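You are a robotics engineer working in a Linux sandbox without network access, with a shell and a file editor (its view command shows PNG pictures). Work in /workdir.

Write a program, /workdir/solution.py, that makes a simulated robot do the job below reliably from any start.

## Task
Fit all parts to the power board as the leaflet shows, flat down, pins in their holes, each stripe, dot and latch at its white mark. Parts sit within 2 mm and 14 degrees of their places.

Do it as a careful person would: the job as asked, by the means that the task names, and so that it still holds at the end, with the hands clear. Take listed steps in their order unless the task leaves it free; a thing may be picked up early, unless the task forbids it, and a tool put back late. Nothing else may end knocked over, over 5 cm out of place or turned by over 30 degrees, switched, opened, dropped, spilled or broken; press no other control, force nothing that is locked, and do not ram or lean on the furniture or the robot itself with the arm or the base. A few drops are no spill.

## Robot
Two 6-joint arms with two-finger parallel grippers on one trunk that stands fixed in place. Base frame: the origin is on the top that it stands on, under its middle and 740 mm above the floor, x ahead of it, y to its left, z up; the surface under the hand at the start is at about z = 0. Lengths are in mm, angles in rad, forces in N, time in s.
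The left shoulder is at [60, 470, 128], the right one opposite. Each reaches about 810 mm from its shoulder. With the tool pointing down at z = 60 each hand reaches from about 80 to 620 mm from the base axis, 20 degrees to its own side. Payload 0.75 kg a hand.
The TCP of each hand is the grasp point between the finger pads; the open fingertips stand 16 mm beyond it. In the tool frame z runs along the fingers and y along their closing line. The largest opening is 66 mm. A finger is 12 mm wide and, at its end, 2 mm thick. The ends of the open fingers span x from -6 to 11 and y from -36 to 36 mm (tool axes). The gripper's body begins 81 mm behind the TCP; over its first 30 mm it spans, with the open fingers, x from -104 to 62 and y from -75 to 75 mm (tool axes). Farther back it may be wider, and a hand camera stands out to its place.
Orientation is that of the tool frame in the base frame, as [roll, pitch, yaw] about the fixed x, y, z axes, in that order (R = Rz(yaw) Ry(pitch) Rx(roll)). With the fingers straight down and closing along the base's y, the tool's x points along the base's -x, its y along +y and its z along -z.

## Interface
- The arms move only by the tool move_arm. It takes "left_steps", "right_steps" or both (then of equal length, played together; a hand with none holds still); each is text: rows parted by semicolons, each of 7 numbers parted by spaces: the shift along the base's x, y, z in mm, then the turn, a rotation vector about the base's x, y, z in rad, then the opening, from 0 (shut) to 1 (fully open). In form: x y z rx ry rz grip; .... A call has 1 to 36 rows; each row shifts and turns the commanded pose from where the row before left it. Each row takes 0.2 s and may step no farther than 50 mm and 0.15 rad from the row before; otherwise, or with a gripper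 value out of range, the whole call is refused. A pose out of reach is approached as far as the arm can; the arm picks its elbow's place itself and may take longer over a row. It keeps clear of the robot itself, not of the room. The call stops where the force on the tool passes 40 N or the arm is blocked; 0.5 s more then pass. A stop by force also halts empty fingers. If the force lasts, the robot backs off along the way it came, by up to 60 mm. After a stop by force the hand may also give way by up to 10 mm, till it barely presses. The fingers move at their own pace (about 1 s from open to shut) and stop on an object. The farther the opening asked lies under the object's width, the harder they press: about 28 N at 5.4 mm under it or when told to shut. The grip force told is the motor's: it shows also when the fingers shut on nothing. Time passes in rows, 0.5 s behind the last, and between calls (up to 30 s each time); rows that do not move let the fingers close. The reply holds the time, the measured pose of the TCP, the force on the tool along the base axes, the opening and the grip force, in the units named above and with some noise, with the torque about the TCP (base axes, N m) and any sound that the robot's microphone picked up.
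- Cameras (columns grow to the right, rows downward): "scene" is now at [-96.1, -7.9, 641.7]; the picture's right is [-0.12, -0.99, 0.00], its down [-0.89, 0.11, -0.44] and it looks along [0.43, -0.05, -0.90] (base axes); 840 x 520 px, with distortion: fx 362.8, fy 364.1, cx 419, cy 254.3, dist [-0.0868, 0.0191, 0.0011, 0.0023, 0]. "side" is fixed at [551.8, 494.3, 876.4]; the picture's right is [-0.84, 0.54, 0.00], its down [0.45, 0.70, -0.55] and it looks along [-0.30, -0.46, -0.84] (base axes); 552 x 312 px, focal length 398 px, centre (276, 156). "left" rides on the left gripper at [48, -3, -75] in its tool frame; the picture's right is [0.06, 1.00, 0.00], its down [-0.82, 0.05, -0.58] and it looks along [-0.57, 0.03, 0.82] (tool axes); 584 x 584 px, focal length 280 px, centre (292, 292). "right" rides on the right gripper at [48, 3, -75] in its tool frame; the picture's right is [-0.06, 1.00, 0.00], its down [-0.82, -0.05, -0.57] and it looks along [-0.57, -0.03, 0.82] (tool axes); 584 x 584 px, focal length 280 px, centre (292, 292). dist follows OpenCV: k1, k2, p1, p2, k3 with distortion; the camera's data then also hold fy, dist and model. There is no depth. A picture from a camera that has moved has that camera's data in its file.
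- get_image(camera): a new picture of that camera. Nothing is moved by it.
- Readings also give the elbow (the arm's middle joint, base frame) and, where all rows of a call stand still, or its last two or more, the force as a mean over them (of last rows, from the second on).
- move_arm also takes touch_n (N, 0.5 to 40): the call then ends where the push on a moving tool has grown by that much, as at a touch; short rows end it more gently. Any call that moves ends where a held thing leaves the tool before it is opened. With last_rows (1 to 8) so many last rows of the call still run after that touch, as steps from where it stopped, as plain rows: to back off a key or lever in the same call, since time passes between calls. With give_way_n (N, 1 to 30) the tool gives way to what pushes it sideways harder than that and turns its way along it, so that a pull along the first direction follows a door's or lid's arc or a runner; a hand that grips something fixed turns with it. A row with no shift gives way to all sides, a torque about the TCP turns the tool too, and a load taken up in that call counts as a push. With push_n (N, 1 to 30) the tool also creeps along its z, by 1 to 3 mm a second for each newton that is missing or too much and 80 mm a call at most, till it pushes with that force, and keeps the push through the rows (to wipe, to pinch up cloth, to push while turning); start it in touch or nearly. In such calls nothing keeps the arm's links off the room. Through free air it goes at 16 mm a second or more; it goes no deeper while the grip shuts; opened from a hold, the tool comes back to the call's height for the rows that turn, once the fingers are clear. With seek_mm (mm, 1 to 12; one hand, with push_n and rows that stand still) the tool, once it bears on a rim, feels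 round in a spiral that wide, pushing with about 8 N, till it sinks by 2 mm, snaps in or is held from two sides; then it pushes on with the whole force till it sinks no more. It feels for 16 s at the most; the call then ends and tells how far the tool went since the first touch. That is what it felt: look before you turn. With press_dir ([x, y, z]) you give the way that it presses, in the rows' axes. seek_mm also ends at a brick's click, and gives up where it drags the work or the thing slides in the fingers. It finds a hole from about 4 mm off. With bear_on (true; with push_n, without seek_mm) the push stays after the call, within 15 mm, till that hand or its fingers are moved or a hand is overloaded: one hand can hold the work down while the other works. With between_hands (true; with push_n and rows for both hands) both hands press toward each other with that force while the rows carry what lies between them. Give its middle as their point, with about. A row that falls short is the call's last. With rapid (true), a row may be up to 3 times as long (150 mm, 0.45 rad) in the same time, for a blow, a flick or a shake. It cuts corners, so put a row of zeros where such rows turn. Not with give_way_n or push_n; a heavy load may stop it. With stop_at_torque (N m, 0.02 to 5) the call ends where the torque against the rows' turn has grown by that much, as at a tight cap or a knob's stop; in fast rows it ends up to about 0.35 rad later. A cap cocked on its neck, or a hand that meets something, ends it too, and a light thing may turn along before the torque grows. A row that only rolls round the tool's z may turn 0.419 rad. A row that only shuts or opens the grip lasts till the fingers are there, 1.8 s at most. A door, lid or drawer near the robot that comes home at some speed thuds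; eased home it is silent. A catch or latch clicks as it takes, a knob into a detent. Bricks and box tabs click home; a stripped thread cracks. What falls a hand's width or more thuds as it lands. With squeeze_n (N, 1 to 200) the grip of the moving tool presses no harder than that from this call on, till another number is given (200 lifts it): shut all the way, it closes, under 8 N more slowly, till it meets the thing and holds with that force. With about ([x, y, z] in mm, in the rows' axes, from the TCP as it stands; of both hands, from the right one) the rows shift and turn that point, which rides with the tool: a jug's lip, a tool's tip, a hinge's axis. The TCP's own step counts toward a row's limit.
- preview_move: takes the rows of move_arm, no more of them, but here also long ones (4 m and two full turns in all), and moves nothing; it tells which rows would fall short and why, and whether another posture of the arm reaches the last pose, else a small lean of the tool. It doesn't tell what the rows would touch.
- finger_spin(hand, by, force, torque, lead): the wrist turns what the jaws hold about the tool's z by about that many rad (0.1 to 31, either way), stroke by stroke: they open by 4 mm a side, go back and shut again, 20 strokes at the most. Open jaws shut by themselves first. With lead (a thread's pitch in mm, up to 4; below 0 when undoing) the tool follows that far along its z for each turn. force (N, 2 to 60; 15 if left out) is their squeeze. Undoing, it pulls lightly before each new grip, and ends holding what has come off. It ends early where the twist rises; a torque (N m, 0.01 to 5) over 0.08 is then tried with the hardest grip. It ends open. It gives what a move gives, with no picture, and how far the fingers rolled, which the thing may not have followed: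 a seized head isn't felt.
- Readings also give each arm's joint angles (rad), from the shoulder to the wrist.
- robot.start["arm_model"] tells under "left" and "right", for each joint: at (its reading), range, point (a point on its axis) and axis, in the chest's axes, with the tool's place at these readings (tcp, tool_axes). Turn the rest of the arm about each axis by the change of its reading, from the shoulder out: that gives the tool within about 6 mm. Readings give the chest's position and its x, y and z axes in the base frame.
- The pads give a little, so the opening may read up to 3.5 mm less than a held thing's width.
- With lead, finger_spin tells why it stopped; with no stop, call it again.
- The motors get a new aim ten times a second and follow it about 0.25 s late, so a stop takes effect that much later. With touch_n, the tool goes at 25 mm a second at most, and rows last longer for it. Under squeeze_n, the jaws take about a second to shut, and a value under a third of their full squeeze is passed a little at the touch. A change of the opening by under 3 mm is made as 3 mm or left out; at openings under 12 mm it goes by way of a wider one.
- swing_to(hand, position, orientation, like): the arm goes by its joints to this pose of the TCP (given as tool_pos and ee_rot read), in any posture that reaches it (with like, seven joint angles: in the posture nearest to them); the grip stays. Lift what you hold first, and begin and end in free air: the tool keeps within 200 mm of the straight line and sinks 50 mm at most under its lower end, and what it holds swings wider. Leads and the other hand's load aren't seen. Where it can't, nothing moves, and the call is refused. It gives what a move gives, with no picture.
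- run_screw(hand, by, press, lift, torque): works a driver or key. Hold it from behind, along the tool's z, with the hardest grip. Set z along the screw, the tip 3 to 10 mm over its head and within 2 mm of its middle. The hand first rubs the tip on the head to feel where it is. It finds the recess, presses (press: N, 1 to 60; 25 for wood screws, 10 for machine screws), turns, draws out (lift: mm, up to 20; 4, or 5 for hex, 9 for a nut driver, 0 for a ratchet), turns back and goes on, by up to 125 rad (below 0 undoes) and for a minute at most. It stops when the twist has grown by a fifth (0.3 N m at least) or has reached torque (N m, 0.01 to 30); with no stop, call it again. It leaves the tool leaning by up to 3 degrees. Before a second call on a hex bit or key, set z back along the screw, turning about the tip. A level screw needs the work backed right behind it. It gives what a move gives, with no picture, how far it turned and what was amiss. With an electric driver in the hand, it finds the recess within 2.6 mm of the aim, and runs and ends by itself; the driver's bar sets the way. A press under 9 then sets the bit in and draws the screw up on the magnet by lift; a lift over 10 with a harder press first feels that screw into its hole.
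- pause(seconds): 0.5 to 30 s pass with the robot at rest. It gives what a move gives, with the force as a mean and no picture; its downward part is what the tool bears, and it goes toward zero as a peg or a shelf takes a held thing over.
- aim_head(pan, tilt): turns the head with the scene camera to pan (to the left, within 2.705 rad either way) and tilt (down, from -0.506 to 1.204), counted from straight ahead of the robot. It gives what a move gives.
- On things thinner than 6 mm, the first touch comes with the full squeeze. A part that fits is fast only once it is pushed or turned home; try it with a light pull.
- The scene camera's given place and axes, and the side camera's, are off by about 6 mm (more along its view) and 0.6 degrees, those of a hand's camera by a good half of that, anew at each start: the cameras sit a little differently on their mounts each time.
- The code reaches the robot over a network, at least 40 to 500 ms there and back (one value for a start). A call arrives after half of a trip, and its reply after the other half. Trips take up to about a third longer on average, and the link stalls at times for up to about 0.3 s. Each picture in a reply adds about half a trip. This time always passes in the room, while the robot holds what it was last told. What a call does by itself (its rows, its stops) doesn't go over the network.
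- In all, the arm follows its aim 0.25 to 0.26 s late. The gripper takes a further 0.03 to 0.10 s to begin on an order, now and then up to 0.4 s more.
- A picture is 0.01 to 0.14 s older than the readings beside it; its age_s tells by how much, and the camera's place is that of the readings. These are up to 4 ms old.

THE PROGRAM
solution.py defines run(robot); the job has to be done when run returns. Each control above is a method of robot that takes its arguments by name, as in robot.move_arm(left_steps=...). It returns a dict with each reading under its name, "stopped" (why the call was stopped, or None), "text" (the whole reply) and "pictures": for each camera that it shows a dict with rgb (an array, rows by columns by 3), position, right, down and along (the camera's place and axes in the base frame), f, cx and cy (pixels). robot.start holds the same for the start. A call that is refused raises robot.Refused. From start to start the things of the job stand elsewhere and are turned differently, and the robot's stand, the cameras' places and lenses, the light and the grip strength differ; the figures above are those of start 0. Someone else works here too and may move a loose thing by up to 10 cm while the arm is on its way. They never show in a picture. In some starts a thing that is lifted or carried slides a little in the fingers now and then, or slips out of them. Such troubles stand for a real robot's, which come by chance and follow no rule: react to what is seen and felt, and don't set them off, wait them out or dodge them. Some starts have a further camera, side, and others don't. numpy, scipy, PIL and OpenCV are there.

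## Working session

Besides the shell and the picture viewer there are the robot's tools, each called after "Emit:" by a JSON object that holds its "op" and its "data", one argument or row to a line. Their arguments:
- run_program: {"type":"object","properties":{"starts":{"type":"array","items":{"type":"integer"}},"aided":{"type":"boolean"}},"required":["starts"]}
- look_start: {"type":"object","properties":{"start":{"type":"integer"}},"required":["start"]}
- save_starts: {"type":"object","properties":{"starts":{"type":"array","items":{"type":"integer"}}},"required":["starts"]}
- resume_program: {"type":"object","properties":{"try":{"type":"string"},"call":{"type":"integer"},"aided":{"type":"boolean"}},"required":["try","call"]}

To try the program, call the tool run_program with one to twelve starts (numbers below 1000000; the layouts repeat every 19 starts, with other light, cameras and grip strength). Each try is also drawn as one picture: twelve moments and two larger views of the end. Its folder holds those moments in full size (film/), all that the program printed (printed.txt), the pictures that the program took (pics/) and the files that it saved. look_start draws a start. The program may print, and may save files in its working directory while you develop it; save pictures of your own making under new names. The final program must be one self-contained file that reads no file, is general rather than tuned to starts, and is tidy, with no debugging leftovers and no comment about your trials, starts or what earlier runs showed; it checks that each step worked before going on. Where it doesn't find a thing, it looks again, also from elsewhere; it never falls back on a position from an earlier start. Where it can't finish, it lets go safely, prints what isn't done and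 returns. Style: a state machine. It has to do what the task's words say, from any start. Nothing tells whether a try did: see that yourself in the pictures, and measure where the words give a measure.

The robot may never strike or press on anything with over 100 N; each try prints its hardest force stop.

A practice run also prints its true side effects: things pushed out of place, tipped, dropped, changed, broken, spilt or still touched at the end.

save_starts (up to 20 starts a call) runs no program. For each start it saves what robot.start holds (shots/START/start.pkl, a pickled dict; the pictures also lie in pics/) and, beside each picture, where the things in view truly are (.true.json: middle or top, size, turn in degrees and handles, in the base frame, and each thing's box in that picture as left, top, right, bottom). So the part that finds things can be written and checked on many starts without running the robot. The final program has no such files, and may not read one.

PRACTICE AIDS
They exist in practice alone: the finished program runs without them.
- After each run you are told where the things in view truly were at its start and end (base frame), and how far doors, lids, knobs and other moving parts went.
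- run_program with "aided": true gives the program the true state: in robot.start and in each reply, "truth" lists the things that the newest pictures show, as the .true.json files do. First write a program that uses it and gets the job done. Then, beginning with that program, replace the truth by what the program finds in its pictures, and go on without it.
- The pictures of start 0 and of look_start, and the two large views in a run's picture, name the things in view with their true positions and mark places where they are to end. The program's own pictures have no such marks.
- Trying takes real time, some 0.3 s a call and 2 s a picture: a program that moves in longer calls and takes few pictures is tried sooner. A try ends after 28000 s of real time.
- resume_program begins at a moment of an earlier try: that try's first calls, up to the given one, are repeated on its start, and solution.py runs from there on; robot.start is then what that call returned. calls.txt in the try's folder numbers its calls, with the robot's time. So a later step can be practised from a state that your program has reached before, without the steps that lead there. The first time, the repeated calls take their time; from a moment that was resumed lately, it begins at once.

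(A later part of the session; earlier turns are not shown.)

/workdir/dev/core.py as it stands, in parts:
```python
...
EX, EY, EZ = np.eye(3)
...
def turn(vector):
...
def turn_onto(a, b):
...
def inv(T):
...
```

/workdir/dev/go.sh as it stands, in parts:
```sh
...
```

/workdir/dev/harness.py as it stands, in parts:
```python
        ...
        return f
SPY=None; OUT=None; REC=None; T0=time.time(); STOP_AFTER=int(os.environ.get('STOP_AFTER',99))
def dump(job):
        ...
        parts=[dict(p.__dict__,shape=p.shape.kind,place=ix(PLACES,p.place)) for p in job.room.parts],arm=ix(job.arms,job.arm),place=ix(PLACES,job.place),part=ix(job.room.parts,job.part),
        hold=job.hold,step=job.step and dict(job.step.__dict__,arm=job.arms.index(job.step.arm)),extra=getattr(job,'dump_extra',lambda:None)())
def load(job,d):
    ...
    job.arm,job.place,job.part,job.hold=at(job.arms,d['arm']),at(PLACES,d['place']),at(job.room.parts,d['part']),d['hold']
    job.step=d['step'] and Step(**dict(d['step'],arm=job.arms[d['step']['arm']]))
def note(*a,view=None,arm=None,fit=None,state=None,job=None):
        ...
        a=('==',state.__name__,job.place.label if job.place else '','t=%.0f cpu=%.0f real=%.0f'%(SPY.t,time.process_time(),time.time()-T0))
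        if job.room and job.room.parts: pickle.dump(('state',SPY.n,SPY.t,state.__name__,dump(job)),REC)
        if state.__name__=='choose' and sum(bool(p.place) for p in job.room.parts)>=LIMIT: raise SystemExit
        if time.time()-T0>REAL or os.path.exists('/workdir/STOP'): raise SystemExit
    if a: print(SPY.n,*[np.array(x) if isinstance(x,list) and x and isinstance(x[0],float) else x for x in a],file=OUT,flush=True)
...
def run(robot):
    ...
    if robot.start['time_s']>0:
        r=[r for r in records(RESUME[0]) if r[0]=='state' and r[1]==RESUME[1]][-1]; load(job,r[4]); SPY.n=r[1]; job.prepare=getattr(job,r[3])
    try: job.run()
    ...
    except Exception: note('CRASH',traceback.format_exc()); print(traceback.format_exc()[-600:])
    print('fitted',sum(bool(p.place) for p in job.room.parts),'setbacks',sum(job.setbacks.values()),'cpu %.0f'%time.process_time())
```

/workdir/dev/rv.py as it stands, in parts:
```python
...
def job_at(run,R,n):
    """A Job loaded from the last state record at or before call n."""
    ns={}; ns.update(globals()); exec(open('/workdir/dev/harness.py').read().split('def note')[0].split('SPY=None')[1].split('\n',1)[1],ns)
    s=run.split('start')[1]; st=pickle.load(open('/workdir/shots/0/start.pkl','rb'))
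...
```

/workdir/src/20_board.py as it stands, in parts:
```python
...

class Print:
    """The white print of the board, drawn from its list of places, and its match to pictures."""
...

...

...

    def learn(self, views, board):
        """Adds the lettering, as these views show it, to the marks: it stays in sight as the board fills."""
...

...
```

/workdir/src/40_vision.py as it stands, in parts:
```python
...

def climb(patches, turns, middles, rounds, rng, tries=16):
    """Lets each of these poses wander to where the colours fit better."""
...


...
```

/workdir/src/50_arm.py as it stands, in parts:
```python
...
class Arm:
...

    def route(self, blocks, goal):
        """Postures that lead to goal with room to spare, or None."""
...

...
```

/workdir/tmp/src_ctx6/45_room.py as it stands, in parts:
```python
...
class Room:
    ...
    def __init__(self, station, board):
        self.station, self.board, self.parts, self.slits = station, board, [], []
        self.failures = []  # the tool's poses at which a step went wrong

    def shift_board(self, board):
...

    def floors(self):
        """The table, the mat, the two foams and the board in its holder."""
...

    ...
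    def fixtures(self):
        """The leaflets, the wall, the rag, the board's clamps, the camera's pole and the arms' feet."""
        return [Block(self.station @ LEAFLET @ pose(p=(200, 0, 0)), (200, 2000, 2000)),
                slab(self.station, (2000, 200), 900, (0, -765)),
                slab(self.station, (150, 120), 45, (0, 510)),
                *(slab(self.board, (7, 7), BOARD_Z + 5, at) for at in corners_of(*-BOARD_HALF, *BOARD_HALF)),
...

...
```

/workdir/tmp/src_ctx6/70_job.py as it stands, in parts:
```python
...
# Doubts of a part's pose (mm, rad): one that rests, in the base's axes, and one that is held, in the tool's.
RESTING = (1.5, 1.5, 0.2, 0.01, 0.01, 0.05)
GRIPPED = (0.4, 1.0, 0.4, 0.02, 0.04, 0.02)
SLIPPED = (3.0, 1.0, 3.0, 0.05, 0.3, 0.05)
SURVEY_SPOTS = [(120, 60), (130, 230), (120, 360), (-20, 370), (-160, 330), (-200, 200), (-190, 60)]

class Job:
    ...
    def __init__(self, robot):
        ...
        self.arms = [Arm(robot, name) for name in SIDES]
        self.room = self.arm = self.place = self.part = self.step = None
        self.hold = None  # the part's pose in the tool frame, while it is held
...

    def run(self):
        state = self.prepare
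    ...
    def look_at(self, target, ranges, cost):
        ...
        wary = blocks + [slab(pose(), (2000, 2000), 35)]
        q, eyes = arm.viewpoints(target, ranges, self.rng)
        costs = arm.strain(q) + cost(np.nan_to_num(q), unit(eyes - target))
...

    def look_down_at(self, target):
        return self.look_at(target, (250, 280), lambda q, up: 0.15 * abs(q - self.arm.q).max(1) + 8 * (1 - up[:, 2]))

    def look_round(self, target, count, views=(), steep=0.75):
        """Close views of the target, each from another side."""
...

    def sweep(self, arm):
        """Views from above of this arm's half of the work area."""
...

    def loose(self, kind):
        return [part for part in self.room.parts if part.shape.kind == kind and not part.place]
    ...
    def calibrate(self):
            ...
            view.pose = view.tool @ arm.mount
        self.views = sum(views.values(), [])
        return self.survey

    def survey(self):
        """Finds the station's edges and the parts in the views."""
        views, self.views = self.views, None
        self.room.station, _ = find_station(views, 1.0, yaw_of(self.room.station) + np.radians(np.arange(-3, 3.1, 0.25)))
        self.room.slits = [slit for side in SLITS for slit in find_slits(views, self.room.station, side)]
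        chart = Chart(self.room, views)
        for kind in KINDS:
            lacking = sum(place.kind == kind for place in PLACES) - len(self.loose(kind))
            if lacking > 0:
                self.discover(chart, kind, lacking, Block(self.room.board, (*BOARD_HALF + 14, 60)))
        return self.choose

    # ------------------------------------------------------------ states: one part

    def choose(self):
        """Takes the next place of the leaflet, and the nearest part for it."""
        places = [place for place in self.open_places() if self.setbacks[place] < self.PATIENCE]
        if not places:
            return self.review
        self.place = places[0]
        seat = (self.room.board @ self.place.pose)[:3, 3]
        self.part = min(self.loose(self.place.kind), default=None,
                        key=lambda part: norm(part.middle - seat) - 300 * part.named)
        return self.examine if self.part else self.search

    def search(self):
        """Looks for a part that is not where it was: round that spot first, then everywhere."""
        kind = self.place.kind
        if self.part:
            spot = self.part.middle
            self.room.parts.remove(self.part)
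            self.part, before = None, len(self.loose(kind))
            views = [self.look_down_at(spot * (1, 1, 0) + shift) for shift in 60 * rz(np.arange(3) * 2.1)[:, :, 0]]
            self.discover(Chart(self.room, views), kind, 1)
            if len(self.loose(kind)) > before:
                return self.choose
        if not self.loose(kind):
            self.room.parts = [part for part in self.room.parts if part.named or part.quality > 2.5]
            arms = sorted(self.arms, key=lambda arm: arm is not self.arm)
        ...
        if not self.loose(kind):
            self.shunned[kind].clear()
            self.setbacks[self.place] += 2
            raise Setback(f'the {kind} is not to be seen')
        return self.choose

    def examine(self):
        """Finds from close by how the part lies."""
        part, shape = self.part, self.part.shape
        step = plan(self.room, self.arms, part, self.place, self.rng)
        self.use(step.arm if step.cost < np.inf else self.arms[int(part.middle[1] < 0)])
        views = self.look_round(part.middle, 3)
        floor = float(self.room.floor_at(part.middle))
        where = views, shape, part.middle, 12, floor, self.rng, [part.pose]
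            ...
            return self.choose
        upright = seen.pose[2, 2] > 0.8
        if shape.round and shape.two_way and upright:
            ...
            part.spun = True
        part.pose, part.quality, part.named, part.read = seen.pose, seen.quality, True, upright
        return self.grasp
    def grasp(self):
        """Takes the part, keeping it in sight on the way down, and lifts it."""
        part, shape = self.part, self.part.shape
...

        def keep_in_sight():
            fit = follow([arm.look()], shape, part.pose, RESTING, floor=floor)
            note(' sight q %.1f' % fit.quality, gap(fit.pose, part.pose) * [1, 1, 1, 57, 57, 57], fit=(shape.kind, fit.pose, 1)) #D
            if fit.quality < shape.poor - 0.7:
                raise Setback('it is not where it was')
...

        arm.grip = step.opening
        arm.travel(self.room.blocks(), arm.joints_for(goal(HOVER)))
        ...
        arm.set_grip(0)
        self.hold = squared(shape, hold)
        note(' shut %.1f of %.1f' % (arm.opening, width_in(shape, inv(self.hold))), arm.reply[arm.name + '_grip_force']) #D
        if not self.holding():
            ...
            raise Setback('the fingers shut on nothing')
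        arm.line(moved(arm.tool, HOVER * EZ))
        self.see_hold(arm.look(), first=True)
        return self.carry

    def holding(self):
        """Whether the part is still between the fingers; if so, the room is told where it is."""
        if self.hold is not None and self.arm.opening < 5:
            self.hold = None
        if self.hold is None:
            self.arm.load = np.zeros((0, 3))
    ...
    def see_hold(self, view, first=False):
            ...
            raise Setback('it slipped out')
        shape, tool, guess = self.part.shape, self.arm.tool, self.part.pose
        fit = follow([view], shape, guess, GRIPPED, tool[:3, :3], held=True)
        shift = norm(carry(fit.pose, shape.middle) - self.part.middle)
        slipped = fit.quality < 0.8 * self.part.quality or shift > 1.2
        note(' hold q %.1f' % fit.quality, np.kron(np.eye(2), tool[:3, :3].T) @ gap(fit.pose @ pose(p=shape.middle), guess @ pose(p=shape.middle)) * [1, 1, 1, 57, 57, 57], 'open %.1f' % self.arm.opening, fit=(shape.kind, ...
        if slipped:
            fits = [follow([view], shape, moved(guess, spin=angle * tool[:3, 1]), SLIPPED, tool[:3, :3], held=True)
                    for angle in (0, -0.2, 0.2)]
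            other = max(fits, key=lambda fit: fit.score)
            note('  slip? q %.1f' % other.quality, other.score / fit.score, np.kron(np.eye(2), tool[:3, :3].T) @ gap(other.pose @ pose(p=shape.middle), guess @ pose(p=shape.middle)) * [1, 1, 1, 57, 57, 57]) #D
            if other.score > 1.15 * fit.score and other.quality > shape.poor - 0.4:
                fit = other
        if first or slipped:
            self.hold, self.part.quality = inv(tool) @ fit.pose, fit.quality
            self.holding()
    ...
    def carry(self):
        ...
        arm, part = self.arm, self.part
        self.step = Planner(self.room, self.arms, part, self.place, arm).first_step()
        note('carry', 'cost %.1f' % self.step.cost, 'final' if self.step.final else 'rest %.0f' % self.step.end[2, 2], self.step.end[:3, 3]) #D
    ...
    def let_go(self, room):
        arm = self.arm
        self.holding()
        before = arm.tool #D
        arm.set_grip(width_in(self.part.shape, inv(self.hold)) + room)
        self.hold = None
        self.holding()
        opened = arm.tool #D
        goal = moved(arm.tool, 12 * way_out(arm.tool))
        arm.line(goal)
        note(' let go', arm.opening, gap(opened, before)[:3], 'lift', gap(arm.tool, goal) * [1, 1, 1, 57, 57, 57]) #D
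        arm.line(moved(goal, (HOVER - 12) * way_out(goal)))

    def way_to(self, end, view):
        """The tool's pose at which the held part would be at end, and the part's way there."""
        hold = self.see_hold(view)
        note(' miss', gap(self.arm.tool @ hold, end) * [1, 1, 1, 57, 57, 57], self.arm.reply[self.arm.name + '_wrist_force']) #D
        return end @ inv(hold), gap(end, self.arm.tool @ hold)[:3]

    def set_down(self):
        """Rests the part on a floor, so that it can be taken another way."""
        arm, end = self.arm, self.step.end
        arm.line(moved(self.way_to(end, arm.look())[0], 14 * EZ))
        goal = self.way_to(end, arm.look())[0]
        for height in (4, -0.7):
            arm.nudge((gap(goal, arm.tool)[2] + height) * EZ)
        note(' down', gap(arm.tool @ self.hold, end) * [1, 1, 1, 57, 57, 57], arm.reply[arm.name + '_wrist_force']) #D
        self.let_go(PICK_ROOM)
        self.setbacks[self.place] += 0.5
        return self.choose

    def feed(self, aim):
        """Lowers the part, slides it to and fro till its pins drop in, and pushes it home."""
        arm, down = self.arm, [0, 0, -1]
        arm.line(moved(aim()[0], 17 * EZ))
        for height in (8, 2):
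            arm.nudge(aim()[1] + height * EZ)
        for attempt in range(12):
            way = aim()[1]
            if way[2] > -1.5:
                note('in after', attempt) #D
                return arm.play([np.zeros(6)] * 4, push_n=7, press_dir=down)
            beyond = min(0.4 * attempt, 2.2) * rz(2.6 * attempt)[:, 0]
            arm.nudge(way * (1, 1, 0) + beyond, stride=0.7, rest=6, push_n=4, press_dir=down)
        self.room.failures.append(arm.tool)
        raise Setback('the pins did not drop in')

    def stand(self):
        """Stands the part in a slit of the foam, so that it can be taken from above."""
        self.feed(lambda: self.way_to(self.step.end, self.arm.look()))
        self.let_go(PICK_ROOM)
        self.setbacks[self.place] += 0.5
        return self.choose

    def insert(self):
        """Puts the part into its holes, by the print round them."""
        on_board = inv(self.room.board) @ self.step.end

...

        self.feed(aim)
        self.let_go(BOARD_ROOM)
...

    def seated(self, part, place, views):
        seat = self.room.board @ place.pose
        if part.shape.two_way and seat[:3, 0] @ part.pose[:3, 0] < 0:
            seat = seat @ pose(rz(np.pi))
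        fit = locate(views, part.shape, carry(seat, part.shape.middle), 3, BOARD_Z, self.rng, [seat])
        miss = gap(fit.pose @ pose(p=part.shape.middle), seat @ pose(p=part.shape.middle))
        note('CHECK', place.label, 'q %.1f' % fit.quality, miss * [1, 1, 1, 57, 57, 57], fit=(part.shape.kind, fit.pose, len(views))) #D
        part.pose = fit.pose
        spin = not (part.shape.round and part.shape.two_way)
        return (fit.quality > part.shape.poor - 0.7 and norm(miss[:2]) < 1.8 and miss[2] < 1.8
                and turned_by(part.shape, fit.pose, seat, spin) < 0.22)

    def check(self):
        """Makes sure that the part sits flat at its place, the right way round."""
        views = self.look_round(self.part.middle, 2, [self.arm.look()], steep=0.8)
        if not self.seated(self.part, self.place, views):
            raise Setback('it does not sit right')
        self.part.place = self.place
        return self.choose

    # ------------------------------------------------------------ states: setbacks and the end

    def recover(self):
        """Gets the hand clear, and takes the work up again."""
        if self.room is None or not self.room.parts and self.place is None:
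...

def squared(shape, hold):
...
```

```bash
cd /workdir; python3 - <<'EOF'
import re
p='src/70_job.py'; s=open(p).read()
def rep(a,b,cnt=1):
    global s
    assert s.count(a)>=1,a
    assert cnt!=1 or s.count(a)==1,('multi',a)
    s=s.replace(a,b)
def between(a,b,new):
    global s
    i=s.index(a); j=s.index(b,i); s=s[:i]+new+s[j:]

rep("""RESTING = (1.5, 1.5, 0.2, 0.01, 0.01, 0.05)
""","""RESTING = (1.5, 1.5, 0.2, 0.01, 0.01, 0.05)
SEATED = (0.8, 0.8, 0.15, 0.005, 0.005, 0.02)
""")
rep("""SURVEY_SPOTS =""","""SLIPS = [(0, 0, 0), (0, 0, -0.2), (0, 0, 0.2), (-3, 0, 0), (3, 0, 0), (0, 3, 0), (0, 6, 0)]  # tool x, z; turn about y
SURVEY_SPOTS =""")
between("        self.room = self.arm = self.place","    def run(self):",'''        self.room = self.arm = self.place = self.part = self.step = self.views = None
        self.hold = self.origin = None  # of a part that is held: its pose in the tool frame, and where it was taken
        self.misses = 0  # how often its pins did not drop in with this grip
        self.dropped = False  # whether it has left the fingers unasked
        self.shaken = False  # whether things may have moved since the last survey
        self.setbacks = collections.Counter()
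        self.shunned = collections.defaultdict(list)  # for each kind, where a close look did not find it
        self.reviews = 0

''')
between("        q, eyes = arm.viewpoints(","    def look_down_at",'''        arm.grip = FULL_OPENING
        q, eyes = arm.viewpoints(target, ranges)
        costs = arm.strain(q) + cost(np.nan_to_num(q), unit(eyes - target))
        for _ in range(8):
            k, _ = cheapest(costs, lambda some: np.where(arm.clearance(wary, q[some]) < AMPLE, np.inf, 0))
            if k is None:
                break
            path = arm.route(blocks, q[k])
            if path is not None:
                arm.move(path)
                return arm.look()
            costs[k] = np.inf
        raise Setback('no view')

''')
between("    def look_round(","    def sweep(",'''    def look_round(self, part, count, views=()):
        """Close views of the part, each from another side and past the other parts."""
        views, target = list(views), part.middle

        def cost(q, up):
            alike = sum((up @ unit(view.pose[:3, 3] - target)).clip(0) ** 6 for view in views)
            return (0.2 * abs(q - self.arm.q).max(1) + 2.5 * alike + 8 * (0.75 - up[:, 2]).clip(0)
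                    + 2 * self.room.hidden(part, up))

        while len(views) < count:
            views.append(self.look_at(target, (130, 160), cost))
        return views

''')
rep('''    def loose(self, kind):''','''    def track_board(self, view, near, reaches):
        """Corrects the board's pose by its print round this point; tells whether the print was seen."""
        for reach in reaches:
            board, count = self.print.track(view, self.room.board, near, reach)
            note(' board', count, gap(board @ inv(self.room.board) @ pose(p=near), pose(p=near))[[0, 1, 5]] * [1, 1, 57]) #D
            if count >= 3 + reach // 4:
                self.room.shift_board(board)
                return True
        return False

    def loose(self, kind):''')
between("        self.views = sum(views.values(), [])","    # ------------------------------------------------------------ states: one part",'''        self.views = sum(views.values(), [])
        self.print.learn(self.views, self.room.board)
        self.room.bench = self.room.station = self.station_in(self.views)
        return self.survey

    def station_in(self, views):
        return find_station(views, 1.0, yaw_of(self.room.station) + np.radians(np.arange(-6, 6.1, 0.25)))[0]

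    def survey(self):
        """Finds the foams' slits in the views, and the parts that are not yet known."""
        views, self.views, self.shaken = self.views, None, False
        self.room.slits = [slit for side in SLITS for slit in find_slits(views, self.room.station, side)]
        chart, barred = Chart(self.room, views), [] if self.place else [Block(self.room.board, (*BOARD_HALF + 14, 60))]
        for kind in sorted(KINDS, key=lambda kind: not self.place or kind != self.place.kind):
            lacking = sum(place.kind == kind for place in self.open_places()) - len(self.loose(kind))
            if lacking > 0:
                self.discover(chart, kind, lacking, *barred)
        return self.choose

    def resurvey(self):
        """Looks over the whole work area again, for the mat, the board and the parts may have moved."""
        self.shaken = False
        self.views = [view for arm in sorted(self.arms, key=lambda arm: arm is not self.arm) for view in self.sweep(arm)]
        before = self.room.station #D
        self.room.shift_station(self.station_in(self.views))
        note('station moved', gap(self.room.station, before)[[0, 1, 5]] * [1, 1, 57]) #D
        middle = self.room.board[:3, 3]
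        view = self.look_down_at(middle)
        self.views.append(view)
        if not self.track_board(view, middle, [12]):
            before = self.room.board
            self.room.shift_board(self.print.search(view, before, 120, np.radians(np.arange(-45, 46, 3)))[1])
            if not self.track_board(view, middle, [12]):
                self.room.shift_board(before)
        self.track_board(view, middle, [3])
        return self.survey

''')
rep('''        if not places:
            return self.review
        self.place = places[0]
''','''        if not places:
            return self.review
        self.place = places[0]
        if self.shaken:
            return self.resurvey
''')
between("        if not self.loose(kind):\n            self.room.parts = [part","    def examine(",'''        else:
            self.shunned[kind].clear()
        self.setbacks[self.place] += 1
        self.room.parts = [part for part in self.room.parts
                           if part.named or part.quality > 1.6 + 0.4 * self.setbacks[self.place]]
        return self.resurvey

''')
rep('''        views = self.look_round(part.middle, 3)
        floor =''','''        views = self.look_round(part, 3)
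        if norm(part.pose[:3, 3] - (self.room.board @ self.place.pose)[:3, 3]) < 10 and self.seated(part, self.place, views):
            part.place = self.place
            return self.choose
        floor =''')
between("        upright = seen.pose[2, 2] > 0.8","        part.pose, part.quality, part.named",'''        upright, part.spun = seen.pose[2, 2] > 0.8, True
        if shape.blank and upright:
            slit = min(self.room.slits, key=lambda slit: slit.distance(seen.pose[:3, 3]))
            part.spun = slit.distance(seen.pose[:3, 3]) < 1.5
            seen.pose = pose(turn_onto(EZ, seen.pose[:3, 2]) @ slit.pose[:3, :3], seen.pose[:3, 3])
''')
rep('''"""Takes the part, keeping it in sight on the way down, and lifts it."""''','''"""Takes the part, keeping it in sight on the way down."""''')
between("        def keep_in_sight():","        arm.grip = step.opening",'''        def in_sight():
            fit = follow([arm.look()], shape, part.pose, RESTING, floor=floor)
            note(' sight q %.1f' % fit.quality, gap(fit.pose, part.pose) * [1, 1, 1, 57, 57, 57], fit=(shape.kind, fit.pose, 1)) #D
            if fit.quality > shape.poor - 0.7:
                part.pose = fit.pose
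            return fit.quality > shape.poor - 0.7

''')
rep('''        keep_in_sight()
        arm.line(goal(16))
        keep_in_sight()
''','''        if not in_sight():
            raise Setback('it is not where it was')
        arm.line(goal(16))
        if not in_sight():
            raise Setback('it is not where it was')
''')
rep('''        keep_in_sight()
        if miss[2]''','''        in_sight()
        if miss[2]''')
rep('''        self.hold = squared(shape, hold)
''','''        self.hold, self.origin, self.misses = squared(shape, hold), part.pose, 0
''')
between("        arm.line(moved(arm.tool, HOVER * EZ))\n        self.see_hold(arm.look(), first=True)","    def holding(",'''        return self.draw_out if part.pose[2, 2] > 0.8 else self.lift

    def draw_out(self):
        """Draws the pins out. Where the foam clings to them, a pull too light to lift the mat works them free."""
        arm, start, clings = self.arm, self.arm.tool[2, 3], False
        arm.line(moved(arm.tool, 7 * EZ))
        for _ in range(120):
            clings = clings or arm.force[2] < -9.5
            if clings:
                self.shaken = True
                arm.rest(15)
            note(' draw %.1f' % (arm.tool[2, 3] - start), arm.force, arm.opening) #D
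            if not self.holding():
                raise Setback('it slipped out')
            if arm.tool[2, 3] - start > (8 if clings else 4.5) and arm.force[2] > -7.5:
                if clings:
                    arm.edge = np.zeros(6)
                return self.lift
            step = (0.4 * (12 * EZ + arm.force)).clip((-1, -1, -5), (1, 1, 5)) if clings else 3 * EZ
            arm.play([np.r_[step, 0, 0, 0]])
        arm.set_grip(arm.opening + PICK_ROOM)
        self.hold = None
        raise Setback('it is stuck')

    def lift(self):
        """Lifts the part, and sees how it sits in the fingers."""
        self.arm.line(moved(self.arm.tool, (self.origin[2, 3] + HOVER - self.part.pose[2, 3]) * EZ))
        self.see_hold(self.arm.look(), first=True)
        return self.carry

''')
rep('''        if self.hold is not None and self.arm.opening < 5:
            self.hold = None
''','''        if self.hold is not None and self.arm.opening < 5:
            self.hold, self.dropped = None, True
''')
between("        shape, tool, guess = self.part.shape, self.arm.tool, self.part.pose","        if first or slipped:",'''        shape, tool, guess = self.part.shape, self.arm.tool, self.part.pose
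        fit = follow([view], shape, guess, GRIPPED, tool[:3, :3], held=True)
        slipped = norm(carry(fit.pose, shape.middle) - self.part.middle) > 1.2
        note(' hold q %.1f' % fit.quality, np.kron(np.eye(2), tool[:3, :3].T) @ gap(fit.pose @ pose(p=shape.middle), guess @ pose(p=shape.middle)) * [1, 1, 1, 57, 57, 57], 'open %.1f' % self.arm.opening, fit=(shape.kind, fit.pose, 1)) #D
        if slipped or fit.quality < self.part.quality - 0.5:
            guesses = [tool @ small((x, 0, z, 0, angle, 0)) @ self.hold for x, z, angle in SLIPS]
            other = max((follow([view], shape, T, SLIPPED, tool[:3, :3], held=True) for T in guesses),
                        key=lambda fit: fit.score)
            note('  slip? q %.1f' % other.quality, np.kron(np.eye(2), tool[:3, :3].T) @ gap(other.pose @ pose(p=shape.middle), guess @ pose(p=shape.middle)) * [1, 1, 1, 57, 57, 57]) #D
            if other.quality > max(fit.quality + 0.5, shape.poor - 0.4):
                fit, slipped = other, True
        if first and shape.blank and guess[2, 2] < 0.8:
            fit.pose = spun_to_pins(view, shape, fit.pose)
''')
between("        self.step = Planner(self.room","    def way_to(",'''        if self.misses >= 2:
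            part.read, part.spun = False, part.spun and self.step.final
        self.step = Planner(self.room, self.arms, part, self.place, arm).first_step()
        note('carry', 'cost %.1f' % self.step.cost, 'final' if self.step.final else 'rest %.0f' % self.step.end[2, 2], self.step.end[:3, 3]) #D
        if self.step.cost == np.inf:
            self.room.failures.append(self.origin @ inv(self.hold))
            self.step.end = self.origin
        self.hover()
        if self.step.cost == np.inf:
            return self.set_down
        if self.step.final:
            return self.insert
        return self.stand if self.step.end[2, 2] > 0.9 and not part.shape.stands else self.set_down

    def hover(self):
        self.arm.travel(self.room.blocks(self.part), self.arm.joints_for(moved(self.step.end @ inv(self.hold), HOVER * EZ)))

    def let_go(self, room):
        """Takes the push off the part, opens the fingers by this much and draws them clear."""
        arm, rise = self.arm, min((self.arm.force[2] - 3) / 2.2, 5)
        if rise > 0.5:
            arm.play([np.r_[0, 0, rise, 0, 0, 0]])
        if not self.holding():
            raise Setback('it slipped out')
        before = arm.tool
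        arm.set_grip(width_in(self.part.shape, inv(self.hold)) + room)
        self.hold = None
        self.holding()
        arm.feel()
        note(' opened %.1f' % rise, gap(arm.tool, before)[:3], arm.force, arm.edge) #D
        for height in (12, HOVER):
            arm.line(moved(before, height * way_out(before)))
            note(' lifted', gap(arm.tool, moved(before, height * way_out(before))) * [1, 1, 1, 57, 57, 57]) #D

''')
between("    def feed(self, aim):","    def stand(",'''    def feed(self, aim):
        """Lowers the part, slides it (and twists a round one) to and fro till its pins drop in, and pushes it home."""
        arm, shape, down = self.arm, self.part.shape, [0, 0, -1]
        arm.line(moved(aim()[0], 17 * EZ))
        for height in (8, 2):
            arm.nudge(aim()[1] + height * EZ)
        twists = np.repeat([0, 0, 1, -1, 2, -2, 0], 2) * (0.28 if shape.blank else 0.17) * shape.round
        for attempt, twist in enumerate(np.diff(twists, prepend=0)):
            way = aim()[1]
            if way[2] > -1.5:
                note('in after', attempt) #D
                return arm.play([np.zeros(6)] * 4, push_n=7, press_dir=down)
            way -= twist * np.cross(EZ, self.part.middle - arm.tool[:3, 3])
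            beyond = min(0.4 * attempt, 1.0 if twists[attempt] else 2.2) * rz(2.6 * attempt)[:, 0]
            arm.nudge(way * (1, 1, 0) + beyond, twist, stride=0.7, rest=6, push_n=4, press_dir=down)
        if aim()[1][2] > -1.5:
            return arm.play([np.zeros(6)] * 4, push_n=7, press_dir=down)
        self.room.failures.append(arm.tool)
        self.misses += 1
        self.shaken |= not self.step.final
        raise Setback('the pins did not drop in')

''')
between("        on_board = inv(self.room.board) @ self.step.end","        self.feed(aim)",'''        on_board, looks = inv(self.room.board) @ self.step.end, itertools.count()

        def aim():
            view, first = self.arm.look(), not next(looks)
            if not self.track_board(view, carry(self.room.board, on_board[:3, 3]), (3, 12)[:1 + first]) and first:
                self.room.failures.append(moved(self.arm.tool, -HOVER * EZ))
                self.misses, self.shaken = self.misses + 1, True
                raise Setback('the print is not to be seen')
            return self.way_to(self.room.board @ on_board, view)

''')
between("    def seated(self","    # ------------------------------------------------------------ states: setbacks",'''    def seated(self, part, place, views):
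        """Whether the views show the part flat down at this place, the right way round."""
        shape, seat = part.shape, self.room.board @ place.pose
        if shape.two_way and seat[:3, 0] @ part.pose[:3, 0] < 0:
            seat = seat @ pose(rz(np.pi))
        best = locate(views, shape, carry(seat, shape.middle), 3, BOARD_Z, self.rng, [seat])
        tight = follow(views, shape, seat, SEATED, floor=BOARD_Z)
        reversed_ = best.pose[2, 2] > 0.9 and not shape.blank and turned_by(shape, best.pose, seat) > 0.6
        fit = tight if tight.quality > best.quality - 0.25 and not reversed_ else best
        miss = gap(fit.pose @ pose(p=shape.middle), seat @ pose(p=shape.middle))
        note('CHECK', place.label, 'q %.1f tight %.1f' % (best.quality, tight.quality), miss * [1, 1, 1, 57, 57, 57], gap(best.pose @ pose(p=shape.middle), seat @ pose(p=shape.middle)) * [1, 1, 1, 57, 57, 57], fit=(shape.kind, fit.pose, len(views))) #D
        if fit.quality < shape.poor - 0.7:
            return False
        part.pose = fit.pose
        return norm(miss[:2]) < 1.8 and miss[2] < 1.8 and turned_by(shape, fit.pose, seat, not shape.blank) < 0.22

    def check(self):
        """Makes sure that the part sits as it should."""
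        if not self.seated(self.part, self.place, self.look_round(self.part, 2, [self.arm.look()])):
            raise Setback('it does not sit right')
        self.part.place = self.place
        return self.choose

''')
between("        arm = self.arm\n        if not self.holding() and arm.grip < 5:","def squared(",'''        arm = self.arm
        if arm.reply['stopped']:
            self.shaken = True
            self.room.failures.append(arm.tool)
        arm.rest(0.5)
        arm.feel()
        if arm.clearance(self.room.blocks(*[self.part] * self.holding()), arm.q) < AMPLE:
            arm.line(moved(arm.tool, HOVER * way_out(arm.tool)))
        if self.holding():
            self.see_hold(arm.look())
            return self.carry
        dropped, self.dropped = self.dropped, False
        return self.search if dropped else self.choose

    def review(self):
        """Looks at all fitted parts once more, and gives the places that are still open another turn."""
        self.reviews += 1
        if self.reviews > 3:
            return self.finish
        views = []
        for part in sorted((part for part in self.room.parts if part.place), key=lambda part: part.middle[1]):
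            plain = [view for view in views if norm(view.pose[:3, 3] - part.middle) < 190
                     and self.room.hidden(part, unit(view.pose[:3, 3] - part.middle)[None])[0] < 0.2]
            mine = self.look_round(part, 2, views_of(plain, part.middle, part.shape.radius, 3))
            views += [view for view in mine if view not in views]
            if not self.seated(part, part.place, mine):
                part.place = None
        for place in self.open_places():
            self.setbacks[place] = min(self.setbacks[place], self.PATIENCE / 2)
        return self.choose if self.open_places() else self.finish

    def finish(self):
        """Puts back what is still held, parks the arm and tells what isn't done."""
        if self.arm and self.holding():
            with contextlib.suppress(Setback, self.robot.Refused):
                self.step.end = self.origin
                self.hover()
            with contextlib.suppress(Setback, self.robot.Refused):
                self.arm.play([np.r_[-8 * EZ, 0, 0, 0]] * 36, touch_n=6)
            with contextlib.suppress(Setback, self.robot.Refused):
                self.let_go(PICK_ROOM)
        if self.arm:
            with contextlib.suppress(Setback, self.robot.Refused):
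                self.arm.travel(self.room.blocks(), Arm.PARK)
        undone = [place.label for place in (self.open_places() if self.room else PLACES)]
        print('Not fitted: ' + ', '.join(undone) if undone else 'All parts are fitted.')


''')
open(p,'w').write(s)

p='src/45_room.py'; s=open(p).read()
rep('''        self.station, self.board, self.parts, self.slits = station, board, [], []
''','''        self.station, self.board, self.parts, self.slits = station, board, [], []
        self.bench = station  # where the station's mat lay at first, among the things that are fixed
''')
rep('''    def floors(self):''','''    def shift_station(self, station):
        """The mat takes along what lies on it."""
        slide = station @ inv(self.station)
        for part in self.parts:
            if self.floor_at(part.middle) > 0:
                part.pose = slide @ part.pose
        self.station, self.board = station, slide @ self.board

    def hidden(self, part, ups):
        """How much the other parts hide this one from each of these directions, from 0 to about 1."""
        others = [other.block for other in self.parts if other is not part]
        return (1 - clearance(others, part.middle + ups[:, None] * np.arange(10, 65, 6)[:, None]) / 8).clip(0) ** 2

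    def floors(self):''')
rep('''        return [Block(self.station @ LEAFLET @ pose(p=(200, 0, 0)), (200, 2000, 2000)),
                slab(self.station, (2000, 200), 900, (0, -765)),
                slab(self.station, (150, 120), 45, (0, 510)),''','''        return [Block(self.bench @ LEAFLET @ pose(p=(200, 0, 0)), (200, 2000, 2000)),
                slab(self.bench, (2000, 200), 900, (0, -765)),
                slab(self.bench, (150, 120), 45, (0, 510)),''')
open(p,'w').write(s)

p='src/50_arm.py'; s=open(p).read()
rep('''    def route(self, blocks, goal):''','''    def rest(self, seconds):
        self.take(self.robot.pause(seconds=seconds))

    def route(self, blocks, goal):''')
open(p,'w').write(s)

p='src/40_vision.py'; s=open(p).read()
rep('''def climb(''','''def spun_to_pins(view, shape, T):
    """The pose T of a held part, turned about the part's axis to where its pins show, if they do."""
    patch, angles = Patch(view, shape, carry(T, shape.middle), 4, held=True), np.arange(-6, 6) * np.pi / 12
    scores = [patch.score(T @ pose(rz(angle)))[0] + 6 * math.cos(2 * angle) for angle in angles]
    note('  spin', np.array(scores) - max(scores)) #D
    return T @ pose(rz(angles[np.argmax(scores)]))


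def climb(''')
open(p,'w').write(s)

p='src/20_board.py'; s=open(p).read()
print(s[s.index('class Print'):s.index('    def learn')])

p='dev/harness.py'; s=open(p).read()
rep("extra=getattr(job,'dump_extra',lambda:None)())","bench=job.room.bench,extra={k:getattr(job,k) for k in('origin','misses','dropped','shaken','reviews')},sheet=job.print.sheets[0.5] if not any(SEEN) else None,keys=job.print.keys)")
rep("SPY=None; OUT=None;","SEEN=[]; SPY=None; OUT=None;")
rep("    job.step=d['step'] and","    job.room.bench=d.get('bench',d['station']); job.__dict__.update(d['extra'] or {})\n    job.step=d['step'] and")
rep("state.__name__,dump(job)),REC)","state.__name__,dump(job)),REC); SEEN.append(1)")
rep("load(job,r[4]); SPY.n=r[1];","load(job,r[4]); SPY.n=r[1]; f=next(q for q in records(RESUME[0]) if q[0]=='state')[4]\n        if f.get('sheet') is not None: job.print.sheets[0.5],job.print.keys,job.print.letters=f['sheet'],f['keys'],[]\n       ")
rep("'cpu %.0f'%time.process_time())","'cpu %.0f'%time.process_time(),'rss %.0f'%(__import__('resource').getrusage(0).ru_maxrss/1024))")
open(p,'w').write(s)
EOF
cd dev; python3 build.py; tail -8 harness.py; free -m; df -h /workdir | tail -1; du -sh /workdir/runs/015_start4
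```

```text
class Print:
    """The white print of the board, drawn from its list of places, and its match to pictures."""
    HALF = BOARD_HALF + 12

    def __init__(self):
        step = 0.1
        sheet = np.full([2 * round(h / step) + 1 for h in self.HALF[::-1]], 200, np.uint8)
        keys, self.letters = [], [(x, -69, 0) for x in range(-36, 27, 8)]

        def fill(T, outline, value):
            points = (carry(T, np.c_[outline, np.zeros(len(outline))])[:, :2] + self.HALF) / step
            cv2.fillPoly(sheet, [np.round(points * 16).astype(np.int32)], value, cv2.LINE_8, 4)

        def disc(centre, radius, start=0.0, end=2 * np.pi):
            angles = np.linspace(start, end, 60)
            return np.add(centre, radius * np.c_[np.cos(angles), np.sin(angles)])

        fill(pose(), corners_of(*-BOARD_HALF, *BOARD_HALF), 50)
        for place in PLACES:
            T, kind, spots = place.pose, place.kind, list(PINS[place.kind])
            if kind in FRAMES:
                half = np.array(FRAMES[kind]) / 2
                fill(T, corners_of(*(-half - 0.3), *(half + 0.3)), 250)
                fill(T, corners_of(*(-half + 0.4), *(half - 0.4)), 50)
                spots += corners_of(*-half, *half)
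            else:
                fill(T, disc((0, 0), RINGS[kind] + 0.3), 250)
                fill(T, disc((0, 0), RINGS[kind] - 0.4), 50)
                if kind != 'drum choke':
                    fill(T, disc((0, 0), RINGS[kind], np.pi / 2, 1.5 * np.pi), 250)
                    spots += [(0, RINGS[kind]), (0, -RINGS[kind])]
            if kind in TABS:
                fill(T, corners_of(*TABS[kind]), 250)
            if kind in DOTS:
                fill(T, disc(DOTS[kind], 1.6), 250)
            for pin in PINS[kind]:
                fill(T, disc(pin, 1.8), 200)
                fill(T, disc(pin, 0.9), 15)
            keys += list(carry(T, np.c_[spots, np.zeros(len(spots))]))
            below = abs(T[1, :2]) @ FRAMES[kind] / 2 if kind in FRAMES else RINGS[kind]
            self.letters.append(T[:3, 3] + (1.5, -below - 4.5, 0))
        self.keys = np.array(keys)
        self.middles = np.array([place.pose[:3, 3] for place in PLACES])
        sheet = sheet.astype(np.float32)
        self.sheets = {n * step: cv2.GaussianBlur(sheet, (0, 0), 2.5 + 0.35 * n)[::n, ::n].copy()
                       for n in (5, 10, 30)}


2403 lines
    if robot.start['time_s']>0:
        r=[r for r in records(RESUME[0]) if r[0]=='state' and r[1]==RESUME[1]][-1]; load(job,r[4]); SPY.n=r[1]; f=next(q for q in records(RESUME[0]) if q[0]=='state')[4]
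        if f.get('sheet') is not None: job.print.sheets[0.5],job.print.keys,job.print.letters=f['sheet'],f['keys'],[]
        job.prepare=getattr(job,r[3])
    try: job.run()
    except SystemExit: pass
    except Exception: note('CRASH',traceback.format_exc()); print(traceback.format_exc()[-600:])
    print('fitted',sum(bool(p.place) for p in job.room.parts),'setbacks',sum(job.setbacks.values()),'cpu %.0f'%time.process_time(),'rss %.0f'%(__import__('resource').getrusage(0).ru_maxrss/1024))
               total        used        free      shared  buff/cache   available
Mem:            3984         325        3732          13         101        3659
Swap:              0           0           0
/dev/vda        252G  4.8G   77G   6% /
124M	/workdir/runs/015_start4
```

```bash
cd /workdir; cat > dev/ed.py <<'EOF'
class Ed:
    def __init__(s,p): s.p='/workdir/'+p; s.s=open(s.p).read()
    def rep(s,a,b):
        assert s.s.count(a)==1,(s.s.count(a),a); s.s=s.s.replace(a,b); return s
    def between(s,a,b,new):
        assert s.s.count(a)==1,(s.s.count(a),a); i=s.s.index(a); j=s.s.index(b,i); s.s=s.s[:i]+new+s.s[j:]; return s
    def __enter__(s): return s
    def __exit__(s,t,v,tb):
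        if t is None: open(s.p,'w').write(s.s)
EOF
cd dev; python3 - <<'EOF'
from ed import Ed
with Ed('src/70_job.py') as e:
    e.rep('''                if clings:
                    arm.edge = np.zeros(6)
''','''                arm.feel()
''')
    e.rep('''        self.hover()
        if self.step.cost''','''        self.hover(self.step.end)
        if self.step.cost''')
    e.rep('''    def hover(self):
        self.arm.travel(self.room.blocks(self.part), self.arm.joints_for(moved(self.step.end @ inv(self.hold), HOVER * EZ)))''','''    def hover(self, end):
        self.arm.travel(self.room.blocks(self.part), self.arm.joints_for(moved(end @ inv(self.hold), HOVER * EZ)))''')
    e.rep('''                self.step.end = self.origin
                self.hover()
''','''                self.hover(self.origin)
''')
with Ed('src/20_board.py') as e:
    e.rep("range(-36, 27, 8)","range(-36, 29, 8)").rep("-below - 4.5","-below - 4.0")
with Ed('dev/harness.py') as e:
    e.rep("if time.time()-T0>REAL or","if job.setbacks[job.place]>=MAXSET or time.time()-T0>REAL or").rep("SEEN=[];","MAXSET=9; SEEN=[];")
EOF
./go.sh 99 2700
(for i in $(seq 1 100); do sleep 30; free -m | awk '/Mem/{print $3}'; done > /workdir/tmp/mem.txt 2>&1 &)
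```

```text
2456 lines
```

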